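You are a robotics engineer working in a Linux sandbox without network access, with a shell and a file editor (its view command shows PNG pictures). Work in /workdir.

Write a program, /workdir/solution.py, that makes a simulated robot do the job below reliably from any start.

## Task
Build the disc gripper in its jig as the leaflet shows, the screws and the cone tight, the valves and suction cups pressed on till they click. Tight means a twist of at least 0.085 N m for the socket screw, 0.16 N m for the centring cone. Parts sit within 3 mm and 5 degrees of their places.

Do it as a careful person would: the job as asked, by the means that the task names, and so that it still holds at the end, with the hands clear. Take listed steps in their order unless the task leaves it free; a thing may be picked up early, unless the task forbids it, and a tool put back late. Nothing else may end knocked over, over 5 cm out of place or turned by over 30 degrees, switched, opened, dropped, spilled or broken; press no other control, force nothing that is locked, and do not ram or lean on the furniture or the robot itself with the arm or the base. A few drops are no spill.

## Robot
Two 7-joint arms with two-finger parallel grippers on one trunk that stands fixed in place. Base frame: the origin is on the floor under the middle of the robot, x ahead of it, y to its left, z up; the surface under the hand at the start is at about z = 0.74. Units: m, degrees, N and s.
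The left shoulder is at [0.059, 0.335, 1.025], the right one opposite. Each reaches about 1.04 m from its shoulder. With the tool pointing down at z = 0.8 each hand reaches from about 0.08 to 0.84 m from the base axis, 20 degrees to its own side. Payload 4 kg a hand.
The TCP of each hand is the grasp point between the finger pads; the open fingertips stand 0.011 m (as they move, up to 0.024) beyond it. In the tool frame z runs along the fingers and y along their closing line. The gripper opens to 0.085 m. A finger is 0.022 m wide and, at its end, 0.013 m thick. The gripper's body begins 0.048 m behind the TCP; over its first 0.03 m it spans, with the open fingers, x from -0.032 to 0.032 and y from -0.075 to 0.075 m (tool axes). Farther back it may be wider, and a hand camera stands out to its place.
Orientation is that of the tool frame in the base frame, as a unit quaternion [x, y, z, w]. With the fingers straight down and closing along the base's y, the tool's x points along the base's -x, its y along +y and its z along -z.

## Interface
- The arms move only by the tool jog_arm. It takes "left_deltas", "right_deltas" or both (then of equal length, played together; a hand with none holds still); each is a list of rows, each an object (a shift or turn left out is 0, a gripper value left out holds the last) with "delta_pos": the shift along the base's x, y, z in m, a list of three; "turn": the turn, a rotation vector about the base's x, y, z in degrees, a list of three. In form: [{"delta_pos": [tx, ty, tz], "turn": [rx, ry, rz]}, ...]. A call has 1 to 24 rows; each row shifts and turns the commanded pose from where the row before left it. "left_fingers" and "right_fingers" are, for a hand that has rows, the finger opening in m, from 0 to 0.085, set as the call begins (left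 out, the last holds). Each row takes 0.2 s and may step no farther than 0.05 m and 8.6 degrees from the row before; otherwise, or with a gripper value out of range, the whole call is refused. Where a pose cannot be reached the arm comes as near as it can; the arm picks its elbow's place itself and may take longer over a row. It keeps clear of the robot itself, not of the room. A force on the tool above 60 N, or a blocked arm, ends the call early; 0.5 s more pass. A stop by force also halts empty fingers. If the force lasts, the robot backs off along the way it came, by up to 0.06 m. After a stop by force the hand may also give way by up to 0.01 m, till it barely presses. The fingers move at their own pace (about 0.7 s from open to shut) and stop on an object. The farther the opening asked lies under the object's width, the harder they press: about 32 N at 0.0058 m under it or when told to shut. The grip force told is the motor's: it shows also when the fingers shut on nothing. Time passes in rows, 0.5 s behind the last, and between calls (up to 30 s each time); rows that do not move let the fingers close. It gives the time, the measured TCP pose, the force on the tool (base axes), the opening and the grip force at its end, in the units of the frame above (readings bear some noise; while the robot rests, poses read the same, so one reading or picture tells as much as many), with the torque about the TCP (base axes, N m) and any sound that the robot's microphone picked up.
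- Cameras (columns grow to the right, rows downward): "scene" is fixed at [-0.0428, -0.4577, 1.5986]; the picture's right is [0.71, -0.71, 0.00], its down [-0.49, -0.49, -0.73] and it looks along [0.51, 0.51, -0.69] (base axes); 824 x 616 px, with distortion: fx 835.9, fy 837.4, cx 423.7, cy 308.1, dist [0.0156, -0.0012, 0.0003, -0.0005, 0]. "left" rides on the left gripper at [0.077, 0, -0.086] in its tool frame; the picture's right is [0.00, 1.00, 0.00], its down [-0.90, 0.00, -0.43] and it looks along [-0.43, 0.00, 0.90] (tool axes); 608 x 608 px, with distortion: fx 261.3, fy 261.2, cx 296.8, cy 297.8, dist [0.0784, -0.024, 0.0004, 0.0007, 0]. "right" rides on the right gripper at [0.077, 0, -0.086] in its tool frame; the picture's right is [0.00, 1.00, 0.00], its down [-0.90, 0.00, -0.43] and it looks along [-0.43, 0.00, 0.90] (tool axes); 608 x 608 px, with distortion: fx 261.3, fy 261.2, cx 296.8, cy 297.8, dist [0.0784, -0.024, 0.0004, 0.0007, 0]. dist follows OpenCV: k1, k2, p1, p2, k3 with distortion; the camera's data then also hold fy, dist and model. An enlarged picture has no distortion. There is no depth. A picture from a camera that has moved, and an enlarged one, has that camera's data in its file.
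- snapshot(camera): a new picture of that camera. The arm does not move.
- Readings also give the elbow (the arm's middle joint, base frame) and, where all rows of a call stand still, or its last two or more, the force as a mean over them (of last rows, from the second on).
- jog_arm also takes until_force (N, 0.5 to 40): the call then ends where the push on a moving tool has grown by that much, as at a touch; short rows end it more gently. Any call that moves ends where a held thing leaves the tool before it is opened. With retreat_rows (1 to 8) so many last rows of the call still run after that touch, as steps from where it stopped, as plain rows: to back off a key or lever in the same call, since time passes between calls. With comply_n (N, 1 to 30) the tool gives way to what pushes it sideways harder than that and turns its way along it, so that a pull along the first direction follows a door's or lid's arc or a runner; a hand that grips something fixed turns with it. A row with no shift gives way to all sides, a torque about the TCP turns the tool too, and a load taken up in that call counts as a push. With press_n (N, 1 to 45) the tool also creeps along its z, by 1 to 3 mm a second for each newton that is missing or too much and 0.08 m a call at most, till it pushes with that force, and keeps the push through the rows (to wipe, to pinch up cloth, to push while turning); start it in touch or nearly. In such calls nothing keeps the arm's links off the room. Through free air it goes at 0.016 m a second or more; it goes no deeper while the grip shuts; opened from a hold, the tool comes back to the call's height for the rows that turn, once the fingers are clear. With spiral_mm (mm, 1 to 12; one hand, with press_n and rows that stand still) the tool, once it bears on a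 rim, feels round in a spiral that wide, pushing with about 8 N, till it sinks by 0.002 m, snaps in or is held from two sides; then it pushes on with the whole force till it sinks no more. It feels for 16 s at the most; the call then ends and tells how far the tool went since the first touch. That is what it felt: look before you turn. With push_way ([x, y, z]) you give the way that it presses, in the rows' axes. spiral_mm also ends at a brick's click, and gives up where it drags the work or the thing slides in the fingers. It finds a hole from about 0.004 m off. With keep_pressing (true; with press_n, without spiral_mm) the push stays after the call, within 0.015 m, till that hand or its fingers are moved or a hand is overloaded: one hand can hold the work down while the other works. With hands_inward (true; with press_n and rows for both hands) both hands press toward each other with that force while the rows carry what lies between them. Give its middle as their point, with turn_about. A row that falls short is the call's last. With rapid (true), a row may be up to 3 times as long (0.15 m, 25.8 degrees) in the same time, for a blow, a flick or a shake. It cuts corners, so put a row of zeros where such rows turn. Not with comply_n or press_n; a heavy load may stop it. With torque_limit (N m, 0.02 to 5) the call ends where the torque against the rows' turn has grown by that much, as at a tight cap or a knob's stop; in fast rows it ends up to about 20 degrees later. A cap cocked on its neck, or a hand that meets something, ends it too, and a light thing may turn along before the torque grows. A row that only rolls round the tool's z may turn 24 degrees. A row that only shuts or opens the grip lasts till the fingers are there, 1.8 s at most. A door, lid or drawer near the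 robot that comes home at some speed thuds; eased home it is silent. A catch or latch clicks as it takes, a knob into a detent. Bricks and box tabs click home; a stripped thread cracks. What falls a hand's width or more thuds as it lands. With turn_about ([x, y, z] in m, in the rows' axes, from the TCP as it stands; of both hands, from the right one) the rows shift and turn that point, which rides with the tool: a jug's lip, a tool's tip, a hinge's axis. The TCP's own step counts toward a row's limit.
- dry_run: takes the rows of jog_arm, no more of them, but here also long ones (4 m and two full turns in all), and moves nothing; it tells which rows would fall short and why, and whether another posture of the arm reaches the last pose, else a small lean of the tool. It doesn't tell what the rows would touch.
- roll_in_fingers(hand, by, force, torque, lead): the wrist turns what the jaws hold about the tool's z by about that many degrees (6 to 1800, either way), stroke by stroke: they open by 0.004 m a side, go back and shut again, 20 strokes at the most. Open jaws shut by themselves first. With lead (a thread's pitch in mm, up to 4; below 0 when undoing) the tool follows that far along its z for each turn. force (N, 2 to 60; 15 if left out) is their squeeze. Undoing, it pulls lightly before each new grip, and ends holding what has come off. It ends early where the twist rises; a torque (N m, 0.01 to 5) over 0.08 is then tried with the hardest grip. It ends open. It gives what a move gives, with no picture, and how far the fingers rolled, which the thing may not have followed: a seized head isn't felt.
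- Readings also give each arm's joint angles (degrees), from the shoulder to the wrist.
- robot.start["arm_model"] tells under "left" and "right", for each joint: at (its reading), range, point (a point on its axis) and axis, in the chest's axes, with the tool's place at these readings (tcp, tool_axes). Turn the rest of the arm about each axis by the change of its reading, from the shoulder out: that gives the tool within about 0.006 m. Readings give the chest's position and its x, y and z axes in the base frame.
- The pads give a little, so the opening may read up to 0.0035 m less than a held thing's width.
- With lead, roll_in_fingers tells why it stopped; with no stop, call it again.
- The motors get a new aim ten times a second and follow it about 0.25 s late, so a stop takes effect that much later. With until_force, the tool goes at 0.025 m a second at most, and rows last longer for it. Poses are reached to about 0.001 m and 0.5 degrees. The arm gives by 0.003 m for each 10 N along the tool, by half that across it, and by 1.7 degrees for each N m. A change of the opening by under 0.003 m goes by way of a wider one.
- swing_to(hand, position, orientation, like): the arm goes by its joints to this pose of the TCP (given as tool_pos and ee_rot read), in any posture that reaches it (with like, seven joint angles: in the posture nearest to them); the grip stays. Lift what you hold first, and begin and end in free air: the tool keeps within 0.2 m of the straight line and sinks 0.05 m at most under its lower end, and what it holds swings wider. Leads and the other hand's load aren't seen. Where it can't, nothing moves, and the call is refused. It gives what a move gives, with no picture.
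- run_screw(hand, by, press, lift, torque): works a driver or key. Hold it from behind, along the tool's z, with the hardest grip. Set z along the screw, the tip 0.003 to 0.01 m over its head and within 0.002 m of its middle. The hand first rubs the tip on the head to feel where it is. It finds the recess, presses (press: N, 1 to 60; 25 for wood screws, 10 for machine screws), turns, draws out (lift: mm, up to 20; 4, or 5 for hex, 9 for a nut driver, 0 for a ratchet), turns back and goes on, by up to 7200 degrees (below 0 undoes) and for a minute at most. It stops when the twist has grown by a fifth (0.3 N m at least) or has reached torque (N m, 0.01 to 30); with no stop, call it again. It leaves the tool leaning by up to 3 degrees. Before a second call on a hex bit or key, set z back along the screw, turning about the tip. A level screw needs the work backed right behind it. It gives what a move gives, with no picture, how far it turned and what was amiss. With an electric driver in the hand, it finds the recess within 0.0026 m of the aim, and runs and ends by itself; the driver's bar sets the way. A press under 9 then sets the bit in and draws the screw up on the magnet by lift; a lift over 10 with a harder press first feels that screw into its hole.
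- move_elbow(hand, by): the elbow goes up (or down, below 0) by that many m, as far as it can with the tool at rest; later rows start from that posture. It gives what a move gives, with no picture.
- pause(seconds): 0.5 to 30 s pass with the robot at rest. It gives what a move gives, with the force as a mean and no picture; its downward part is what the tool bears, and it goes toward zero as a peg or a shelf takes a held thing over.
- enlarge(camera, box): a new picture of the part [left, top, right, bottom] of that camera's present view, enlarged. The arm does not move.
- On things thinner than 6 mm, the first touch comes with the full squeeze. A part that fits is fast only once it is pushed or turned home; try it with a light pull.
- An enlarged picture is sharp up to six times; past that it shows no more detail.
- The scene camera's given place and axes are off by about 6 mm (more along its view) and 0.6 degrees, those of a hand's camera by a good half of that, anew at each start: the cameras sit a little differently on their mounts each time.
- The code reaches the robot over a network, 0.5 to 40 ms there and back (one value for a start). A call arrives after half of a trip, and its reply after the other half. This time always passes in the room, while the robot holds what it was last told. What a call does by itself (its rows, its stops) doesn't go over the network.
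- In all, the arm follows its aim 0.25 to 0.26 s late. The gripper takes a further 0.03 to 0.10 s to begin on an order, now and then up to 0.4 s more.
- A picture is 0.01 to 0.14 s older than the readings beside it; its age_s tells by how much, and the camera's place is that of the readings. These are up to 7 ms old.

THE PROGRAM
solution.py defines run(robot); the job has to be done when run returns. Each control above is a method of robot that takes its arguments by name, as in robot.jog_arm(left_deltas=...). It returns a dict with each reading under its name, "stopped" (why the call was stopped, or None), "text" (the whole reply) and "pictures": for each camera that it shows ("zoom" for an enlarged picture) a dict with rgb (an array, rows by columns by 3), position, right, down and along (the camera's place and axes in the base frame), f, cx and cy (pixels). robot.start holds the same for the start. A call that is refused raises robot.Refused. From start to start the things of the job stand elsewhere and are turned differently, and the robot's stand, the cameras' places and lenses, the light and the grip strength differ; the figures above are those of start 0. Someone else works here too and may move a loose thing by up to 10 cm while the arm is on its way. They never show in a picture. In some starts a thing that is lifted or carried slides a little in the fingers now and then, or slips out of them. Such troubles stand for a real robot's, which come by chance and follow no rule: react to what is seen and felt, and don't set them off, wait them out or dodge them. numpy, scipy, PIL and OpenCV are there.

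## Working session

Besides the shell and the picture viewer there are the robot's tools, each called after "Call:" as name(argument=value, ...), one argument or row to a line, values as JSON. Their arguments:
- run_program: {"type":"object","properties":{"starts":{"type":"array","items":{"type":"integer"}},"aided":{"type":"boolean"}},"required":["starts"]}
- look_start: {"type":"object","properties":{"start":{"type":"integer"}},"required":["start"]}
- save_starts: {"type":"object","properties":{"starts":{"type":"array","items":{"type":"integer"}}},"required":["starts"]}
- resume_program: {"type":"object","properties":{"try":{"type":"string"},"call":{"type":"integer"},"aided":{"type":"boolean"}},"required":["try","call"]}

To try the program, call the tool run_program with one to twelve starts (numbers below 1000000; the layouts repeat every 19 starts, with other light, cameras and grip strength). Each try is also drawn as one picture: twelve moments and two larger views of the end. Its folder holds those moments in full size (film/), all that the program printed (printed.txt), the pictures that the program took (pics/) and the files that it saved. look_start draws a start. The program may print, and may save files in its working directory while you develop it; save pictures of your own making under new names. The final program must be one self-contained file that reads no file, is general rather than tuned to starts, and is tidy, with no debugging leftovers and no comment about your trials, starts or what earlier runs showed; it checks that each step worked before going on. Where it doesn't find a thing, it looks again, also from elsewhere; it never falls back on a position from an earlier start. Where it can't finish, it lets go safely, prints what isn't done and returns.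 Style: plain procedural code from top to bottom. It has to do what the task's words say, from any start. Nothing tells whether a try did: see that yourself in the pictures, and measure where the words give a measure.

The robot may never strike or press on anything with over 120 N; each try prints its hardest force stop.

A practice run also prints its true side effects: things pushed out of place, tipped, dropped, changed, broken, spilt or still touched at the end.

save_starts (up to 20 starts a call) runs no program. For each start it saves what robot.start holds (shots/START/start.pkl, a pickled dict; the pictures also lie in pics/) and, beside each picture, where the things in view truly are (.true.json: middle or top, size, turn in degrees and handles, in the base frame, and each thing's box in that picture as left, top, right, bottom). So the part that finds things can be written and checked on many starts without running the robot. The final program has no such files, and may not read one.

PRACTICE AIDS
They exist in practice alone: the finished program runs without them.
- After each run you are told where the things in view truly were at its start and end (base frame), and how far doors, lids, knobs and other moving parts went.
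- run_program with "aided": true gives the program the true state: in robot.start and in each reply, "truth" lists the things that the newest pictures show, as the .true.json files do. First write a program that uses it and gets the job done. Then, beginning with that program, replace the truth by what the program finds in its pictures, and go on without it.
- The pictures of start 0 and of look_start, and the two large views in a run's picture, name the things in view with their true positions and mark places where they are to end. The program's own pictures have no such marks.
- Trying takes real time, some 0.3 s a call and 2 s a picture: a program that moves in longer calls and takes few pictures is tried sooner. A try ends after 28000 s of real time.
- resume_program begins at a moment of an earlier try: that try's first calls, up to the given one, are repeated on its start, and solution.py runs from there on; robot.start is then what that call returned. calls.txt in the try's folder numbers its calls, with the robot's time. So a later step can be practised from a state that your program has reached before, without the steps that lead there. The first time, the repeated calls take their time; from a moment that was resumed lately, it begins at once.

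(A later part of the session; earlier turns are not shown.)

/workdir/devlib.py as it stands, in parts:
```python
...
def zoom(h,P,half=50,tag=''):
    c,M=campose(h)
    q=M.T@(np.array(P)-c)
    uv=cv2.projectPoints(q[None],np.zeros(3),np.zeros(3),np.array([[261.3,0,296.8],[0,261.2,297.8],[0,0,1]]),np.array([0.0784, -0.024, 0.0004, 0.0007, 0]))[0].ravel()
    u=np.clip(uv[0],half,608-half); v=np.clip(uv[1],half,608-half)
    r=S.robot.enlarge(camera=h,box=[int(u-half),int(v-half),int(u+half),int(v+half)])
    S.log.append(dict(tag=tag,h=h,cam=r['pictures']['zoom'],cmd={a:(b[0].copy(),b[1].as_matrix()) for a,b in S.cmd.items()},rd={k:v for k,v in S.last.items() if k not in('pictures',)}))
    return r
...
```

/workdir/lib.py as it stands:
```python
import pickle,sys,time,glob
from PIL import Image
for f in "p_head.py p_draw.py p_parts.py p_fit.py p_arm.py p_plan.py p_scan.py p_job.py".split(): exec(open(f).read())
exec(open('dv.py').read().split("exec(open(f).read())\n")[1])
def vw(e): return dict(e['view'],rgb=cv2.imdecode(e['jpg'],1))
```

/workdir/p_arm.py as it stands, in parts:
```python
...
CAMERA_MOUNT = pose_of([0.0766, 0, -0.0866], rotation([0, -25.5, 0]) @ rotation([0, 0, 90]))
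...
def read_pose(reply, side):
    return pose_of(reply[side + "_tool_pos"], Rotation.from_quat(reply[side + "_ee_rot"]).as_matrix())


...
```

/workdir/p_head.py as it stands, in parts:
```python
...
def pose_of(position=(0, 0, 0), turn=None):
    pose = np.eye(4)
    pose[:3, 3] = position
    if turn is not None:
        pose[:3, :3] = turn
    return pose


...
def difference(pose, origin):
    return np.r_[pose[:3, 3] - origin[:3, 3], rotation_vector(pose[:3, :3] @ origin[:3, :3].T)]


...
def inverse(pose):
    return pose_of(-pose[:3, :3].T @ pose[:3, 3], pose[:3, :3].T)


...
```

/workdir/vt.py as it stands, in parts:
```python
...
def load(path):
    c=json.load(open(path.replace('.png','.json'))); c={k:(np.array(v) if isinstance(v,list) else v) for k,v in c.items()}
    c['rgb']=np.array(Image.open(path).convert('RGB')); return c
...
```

View /tmp/a.png

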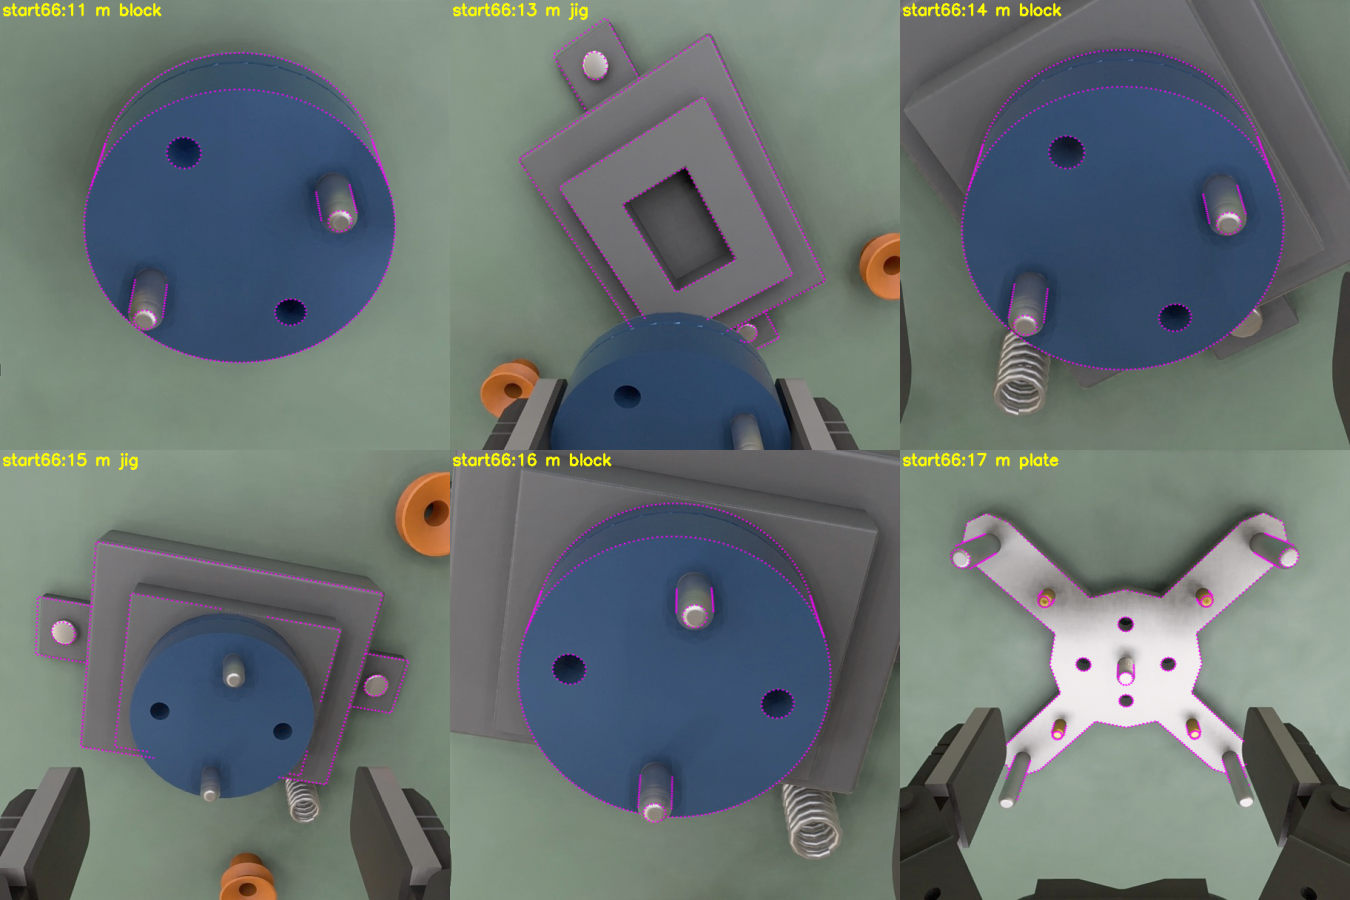

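```bash
cd /workdir && python3 - <<'E'
exec(open('lib.py').read())
import json,re
def cam(j): return pose_of(j['position'],Rotation.from_matrix(np.array([j[n] for n in('right','down','along')]).T).as_matrix())
for d in sorted(glob.glob('shots/*'),key=lambda s:int(s[6:]))[:19]:
    s=pickle.load(open(d+'/start.pkl','rb'))
    print(d,*[np.round(difference(inverse(read_pose(s,h))@cam(s['pictures'][h]),CAMERA_MOUNT)*[1e3,1e3,1e3,1,1,1],1) for h in('left','right')],s['pictures']['left']['f'],s['pictures']['left']['cx'],s['pictures']['left']['cy'])
print(open('runs/028_start66/pics/000_left.json').read()); print(open('runs/028_start66/calls.txt').read()[:600])
E
```

```text
shots/0 [ 1.3  1.  -0.3 -0.  -0.1  0. ] [-1.7  0.4  1.2  0.2 -0.1  0. ] 261.3 296.8 297.8
shots/1 [ 0.4  0.7  0.8  0.   0.1 -0. ] [-0.   0.5  1.4  0.1  0.2 -0. ] 261.3 296.8 297.8
shots/2 [-0.7 -1.  -2.8 -0.   0.1 -0.2] [-0.8 -0.2 -0.  -0.1  0.  -0.1] 261.3 296.8 297.8
shots/3 [-0.2 -0.4  0.1 -0.2  0.   0.1] [ 0.6  0.2 -0.4 -0.1 -0.1  0. ] 261.3 296.8 297.8
shots/4 [ 0.9  0.7  0.2  0.1 -0.1 -0.1] [ 2.1  1.1  2.9  0.1 -0.1  0. ] 261.3 296.8 297.8
shots/5 [ 1.  -2.2  0.9  0.  -0.   0.1] [ 0.3  0.6 -1.2  0.1  0.   0. ] 261.3 296.8 297.8
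shots/6 [ 1.9  0.5  0.6 -0.1 -0.1 -0.1] [-0.   0.2  0.9 -0.  -0.1  0.1] 261.3 296.8 297.8
shots/7 [ 0.9 -1.6 -0.9  0.   0.   0.1] [-0.6  1.   1.9  0.   0.1  0. ] 261.3 296.8 297.8
shots/8 [ 1.4 -0.6  0.9  0.  -0.   0. ] [0.7 0.  0.9 0.  0.  0. ] 261.3 296.8 297.8
shots/9 [-0.3  0.4  0.5  0.   0.  -0. ] [-1.1  0.1  0.2 -0.1  0.   0. ] 261.3 296.8 297.8
shots/10 [ 0.6  0.5  0.1  0.   0.1 -0.1] [-0.7 -0.2 -0.9 -0.   0.  -0.1] 261.3 296.8 297.8
shots/11 [-0.3  0.9 -0.4  0.  -0.1  0.1] [-0.1 -0.8  0.1 -0.1 -0.   0. ] 261.3 296.8 297.8
shots/12 [ 0.6 -0.7  1.6  0.  -0.1  0. ] [ 1.6  1.3 -0.9  0.1  0.1  0.2] 261.3 296.8 297.8
shots/13 [ 0.9 -1.  -0.2 -0.  -0.   0. ] [ 0.5  0.1  0.7 -0.  -0.  -0.1] 261.3 296.8 297.8
shots/14 [-0.7  0.1  0.3  0.1  0.1 -0.1] [ 0.2 -1.2  1.  -0.   0.1 -0.1] 261.3 296.8 297.8
shots/15 [ 1.1 -1.5 -2.1  0.   0.1 -0.1] [0.9 1.1 1.  0.1 0.1 0. ] 261.3 296.8 297.8
shots/16 [-0.5 -0.  -0.8  0.   0.1  0.1] [-1.2  0.3  1.   0.1  0.   0.1] 261.3 296.8 297.8
shots/17 [-0.4  0.4 -2.   0.  -0.   0.1] [-0.2 -0.6  0.2  0.  -0.1  0.1] 261.3 296.8 297.8
shots/18 [ 0.2 -0.4 -0.2  0.   0.1  0.1] [-1.2 -0.1 -0.4 -0.1  0.  -0. ] 261.3 296.8 297.8
{"position": [0.3976, 0.2707, 1.1029], "right": [-0.0025, 1.0, 0.0006], "down": [0.9014, 0.0019, 0.4328], "along": [0.4328, 0.0016, -0.9014], "f": 261.3, "cx": 296.8, "cy": 297.8, "fy": 261.2, "dist": [0.0784, -0.024, 0.0004, 0.0007, 0], "model": "radial", "age_s": 0.032}
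1 3.0 s jog_arm
2 4.5 s jog_arm
3 4.5 s enlarge
4 7.8 s jog_arm
5 9.3 s jog_arm
6 9.3 s enlarge
7 13.3 s jog_arm
8 13.3 s enlarge
9 17.0 s jog_arm
10 17.0 s enlarge
11 21.1 s jog_arm
12 21.1 s enlarge
13 27.6 s jog_arm
14 27.6 s enlarge
15 32.3 s jog_arm
16 32.3 s enlarge
17 36.1 s jog_arm
18 36.2 s enlarge
19 46.9 s jog_arm
20 50.8 s jog_arm
21 50.8 s enlarge
22 58.5 s jog_arm
23 58.5 s enlarge
24 61.9 s jog_arm
25 61.9 s enlarge
26 65.3 s jog_arm
27 65.3 s enlarge
28 70.1 s jog_arm
29 75.5 s jog_arm
30 76.6 s jog_arm
31 76.6 s enlarge
32 78.2 s jog_arm
33 80.7 s jog_arm
34 82.4 s jog_arm
35 
```

```bash
cd /workdir && python3 - <<'E'
exec(open('lib.py').read())
import json,re,os
def cam(j): return pose_of(j['position'],Rotation.from_matrix(np.array([j[n] for n in('right','down','along')]).T).as_matrix())
nums=lambda s:[float(x) for x in re.findall(r'-?\d+\.?\d*',s)]
for r in sorted(glob.glob('runs/028*')+glob.glob('runs/025*')):
    R={'l':[],'r':[]}; E=[]
    for l in open(r+'/trace.txt'):
        m=re.match(r"#(\d+) \S+ (\w) .*?\[([^\]]*)\] y-?\d+ e \[([^\]]*)\]",l)
        if 'CHECKPOINT key' in l: break
        if not m: continue
        f=f"{r}/pics/{int(m[1])+1:03d}_zoom.png"
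        p=np.array(nums(m[3]))+nums(m[4]); E.append(nums(m[4]))
        if os.path.exists(f[:-4]+'.json'):
            t=cam(json.load(open(f[:-4]+'.json')))@inverse(CAMERA_MOUNT); R[m[2]].append((t[:3,3]*1e3-p)@t[:3,:3])
    print(r[5:],*[f"{h} n{len(v)} mean {np.mean(v,0).round(1)} sd {np.std(v,0).round(1)}" for h,v in R.items() if v],'e',np.std(E).round(2))
E
```

```text
025_start39 l n13 mean [-36.9  77.7 -64.9] sd [128.9 350.6 129.6] r n8 mean [-55.6 -30.5  -6.4] sd [217.8 145.   34.8] e 0.6
025_start41 l n7 mean [-126.5   47.5  -19.2] sd [138.2 241.7  51.7] r n12 mean [  9.5  38.3 -58.9] sd [125.  214.6 113.6] e 0.56
025_start42 l n11 mean [-31.7  59.1 -70. ] sd [119.6 272.  104. ] r n7 mean [18.5  4.  -1.5] sd [122.8 203.7  25. ] e 0.78
025_start44 l n11 mean [-24.7 172.8 -61.9] sd [119.3 435.4  89.2] r n8 mean [13.3 57.2 -8.9] sd [107.4 236.   36.1] e 0.62
025_start46 l n12 mean [-192.1  110.6  -38. ] sd [172.2 261.  138.2] r n12 mean [  70.1 -143.2    5.2] sd [184.3 333.2  48.6] e 0.57
025_start47 l n15 mean [-114.6   93.9  -39. ] sd [183.  268.1 126.5] r n16 mean [  73.6 -339.3   19. ] sd [146.6 449.8  83.8] e 0.47
028_start57 l n12 mean [-21.9 198.2 -30.3] sd [128.7 308.2  49.6] r n8 mean [  31.5 -436.     5.2] sd [238.4 378.   13.5] e 0.35
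028_start58 l n11 mean [-11.  231.1 -77.4] sd [128.  300.  107.6] r n9 mean [-42.3 -35.5  -6.3] sd [216.2 134.3  35.6] e 0.7
028_start59 l n11 mean [-48.7 110.8 -51.2] sd [141.7 200.5 139.3] r n7 mean [28.3 20.4 -8.1] sd [107.4 230.2  32.3] e 0.77
028_start60 l n7 mean [-118.6    4.   -27.4] sd [143.1 219.4  40.1] r n7 mean [ 27.6  95.3 -99.2] sd [145.3 255.5 114.6] e 0.65
028_start61 l n12 mean [ -6.8 110.7 -95.3] sd [139.4 290.4 106.3] r n7 mean [ 53.8 -23.2 -29.3] sd [ 83.  171.3  29. ] e 0.68
028_start62 l n10 mean [-59.8  92.5 -53.3] sd [241.  218.8 127.9] r n5 mean [  6.8 -98.7 -28.4] sd [159.6  92.9  29.1] e 0.47
028_start63 l n12 mean [-79.5  84.3 -33.6] sd [135.4 392.8  97.9] r n8 mean [ 37.6 -38.8  -9.4] sd [ 84.2 142.6  25.7] e 0.65
028_start64 l n5 mean [-48.1 213.9 -82.4] sd [110.3 391.5 119.6] r n10 mean [  3.6 -66.1 -14.9] sd [112.9 141.4 127.7] e 0.48
028_start65 l n11 mean [  1.9 268.9 -58.6] sd [244.2 292.1 136.9] r n9 mean [  92.7 -518.4   29.8] sd [244.7 252.9  98.5] e 0.46
028_start66 l n11 mean [-43.8  95.3 -69.7] sd [144.2 280.6 106.1] r n9 mean [ 35.1  -9.5 -20.9] sd [ 82.2 152.9  33. ] e 0.63
028_start67 l n11 mean [-21.1 136.3 -85.7] sd [111.2 309.5 104. ] r n7 mean [ 26.6 -49.1  -9.7] sd [ 88.2 141.9  34.9] e 0.65
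028_start68 l n12 mean [-111.7  147.3  -63.2] sd [169.8 293.7 123.2] r n8 mean [ 36.7 -39.  -10. ] sd [ 80.9 143.5  28.8] e 0.66
```

```bash
cd /workdir && python3 - <<'E'
exec(open('lib.py').read())
import json,re,os
def cam(j): return pose_of(j['position'],Rotation.from_matrix(np.array([j[n] for n in('right','down','along')]).T).as_matrix())
nums=lambda s:[float(x) for x in re.findall(r'-?\d+\.?\d*',s)]
for r in sorted(glob.glob('runs/028*')+glob.glob('runs/025*')):
    R={'l':[],'r':[]}
    J=dict(zip([int(l.split()[0]) for l in open(r+'/calls.txt') if 'enlarge' in l],sorted(glob.glob(r+'/pics/*zoom.json'))))
    for l in open(r+'/trace.txt'):
        m=re.match(r"#(\d+) \S+ (\w) .*?\[([^\]]*)\] y-?\d+ e \[([^\]]*)\]",l)
        if 'CHECKPOINT key' in l: break
        if not m: continue
        p=np.array(nums(m[3]))+nums(m[4])
        if int(m[1])+1 in J:
            t=cam(json.load(open(J[int(m[1])+1])))@inverse(CAMERA_MOUNT); R[m[2]].append((t[:3,3]*1e3-p)@t[:3,:3])
    print(r[5:],*[f"{h} n{len(v)} mean {np.median(v,0).round(1)} sd {np.std(v,0).round(1)}" for h,v in R.items() if v])
E
```

```text
025_start39 l n16 mean [ 0.1  0.3 -0.3] sd [0.9 0.7 0.7] r n13 mean [ 0.3 -0.   0.7] sd [0.8 1.1 0.9]
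025_start41 l n11 mean [ 0.1 -0.  -0.2] sd [0.7 0.5 0.7] r n17 mean [ 0.2 -0.5  0.3] sd [1.  1.1 0.7]
025_start42 l n15 mean [-0.2 -0.1 -0.3] sd [1.2 0.8 1. ] r n13 mean [ 0.4 -0.6  0.7] sd [1.1 0.9 1. ]
025_start44 l n21 mean [ 0.3 -0.2 -0.1] sd [1.2 0.9 0.8] r n13 mean [ 0.5 -1.3  0.3] sd [1.2 1.  0.8]
025_start46 l n32 mean [-0.2 -0.3  0.2] sd [0.8 0.9 0.8] r n24 mean [ 0.6 -0.5  0.2] sd [1.1 1.2 0.8]
025_start47 l n27 mean [0.4 0.2 0.4] sd [0.9 0.9 0.8] r n26 mean [-0.4  0.3  0.1] sd [0.9 1.  1. ]
028_start57 l n24 mean [ 0.7 -0.  -0.5] sd [1.  0.7 0.8] r n23 mean [0.3 1.  0.6] sd [0.7 0.9 0.9]
028_start58 l n14 mean [0.5 0.5 0.1] sd [0.7 1.1 0.7] r n11 mean [0.3 0.4 0.6] sd [0.8 1.3 0.7]
028_start59 l n15 mean [ 0.1 -0.1 -0.3] sd [0.9 1.  0.8] r n13 mean [ 0.6 -0.3  0.5] sd [0.9 1.3 0.5]
028_start60 l n10 mean [0.6 0.  0.1] sd [1.1 1.  0.4] r n14 mean [0.3 0.  0.3] sd [1.  0.8 0.8]
028_start61 l n13 mean [-0.1 -0.1  0. ] sd [1.  0.8 1.2] r n11 mean [-0.4 -0.   0.5] sd [0.8 0.9 0.7]
028_start62 l n13 mean [-0.5 -0.3  0.2] sd [0.5 0.9 0.7] r n12 mean [ 0.4 -0.4  0.1] sd [1.3 1.2 0.7]
028_start63 l n15 mean [ 0.1  0.1 -0.2] sd [0.9 0.9 0.8] r n11 mean [1.  0.2 1.2] sd [0.9 1.4 0.7]
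028_start64 l n10 mean [0.5 0.3 0.1] sd [0.7 0.8 0.3] r n24 mean [-0.5  0.1  0.8] sd [0.8 1.2 0.9]
028_start65 l n25 mean [ 0.4 -0.6 -0.2] sd [0.9 0.9 0.8] r n17 mean [0.7 0.3 0.2] sd [0.9 1.  0.6]
028_start66 l n15 mean [-1.5 -0.2  4.3] sd [1.  1.1 0.7] r n11 mean [1.  0.1 0.3] sd [1.  1.1 1. ]
028_start67 l n14 mean [ 0.9 -0.4 -0.3] sd [0.7 0.9 0.5] r n12 mean [0.4 0.7 0.4] sd [0.8 1.4 0.9]
028_start68 l n14 mean [ 0.9  0.4 -0.3] sd [0.8 1.1 1.3] r n11 mean [ 0.   1.1 -0.2] sd [0.8 0.8 0.6]
```

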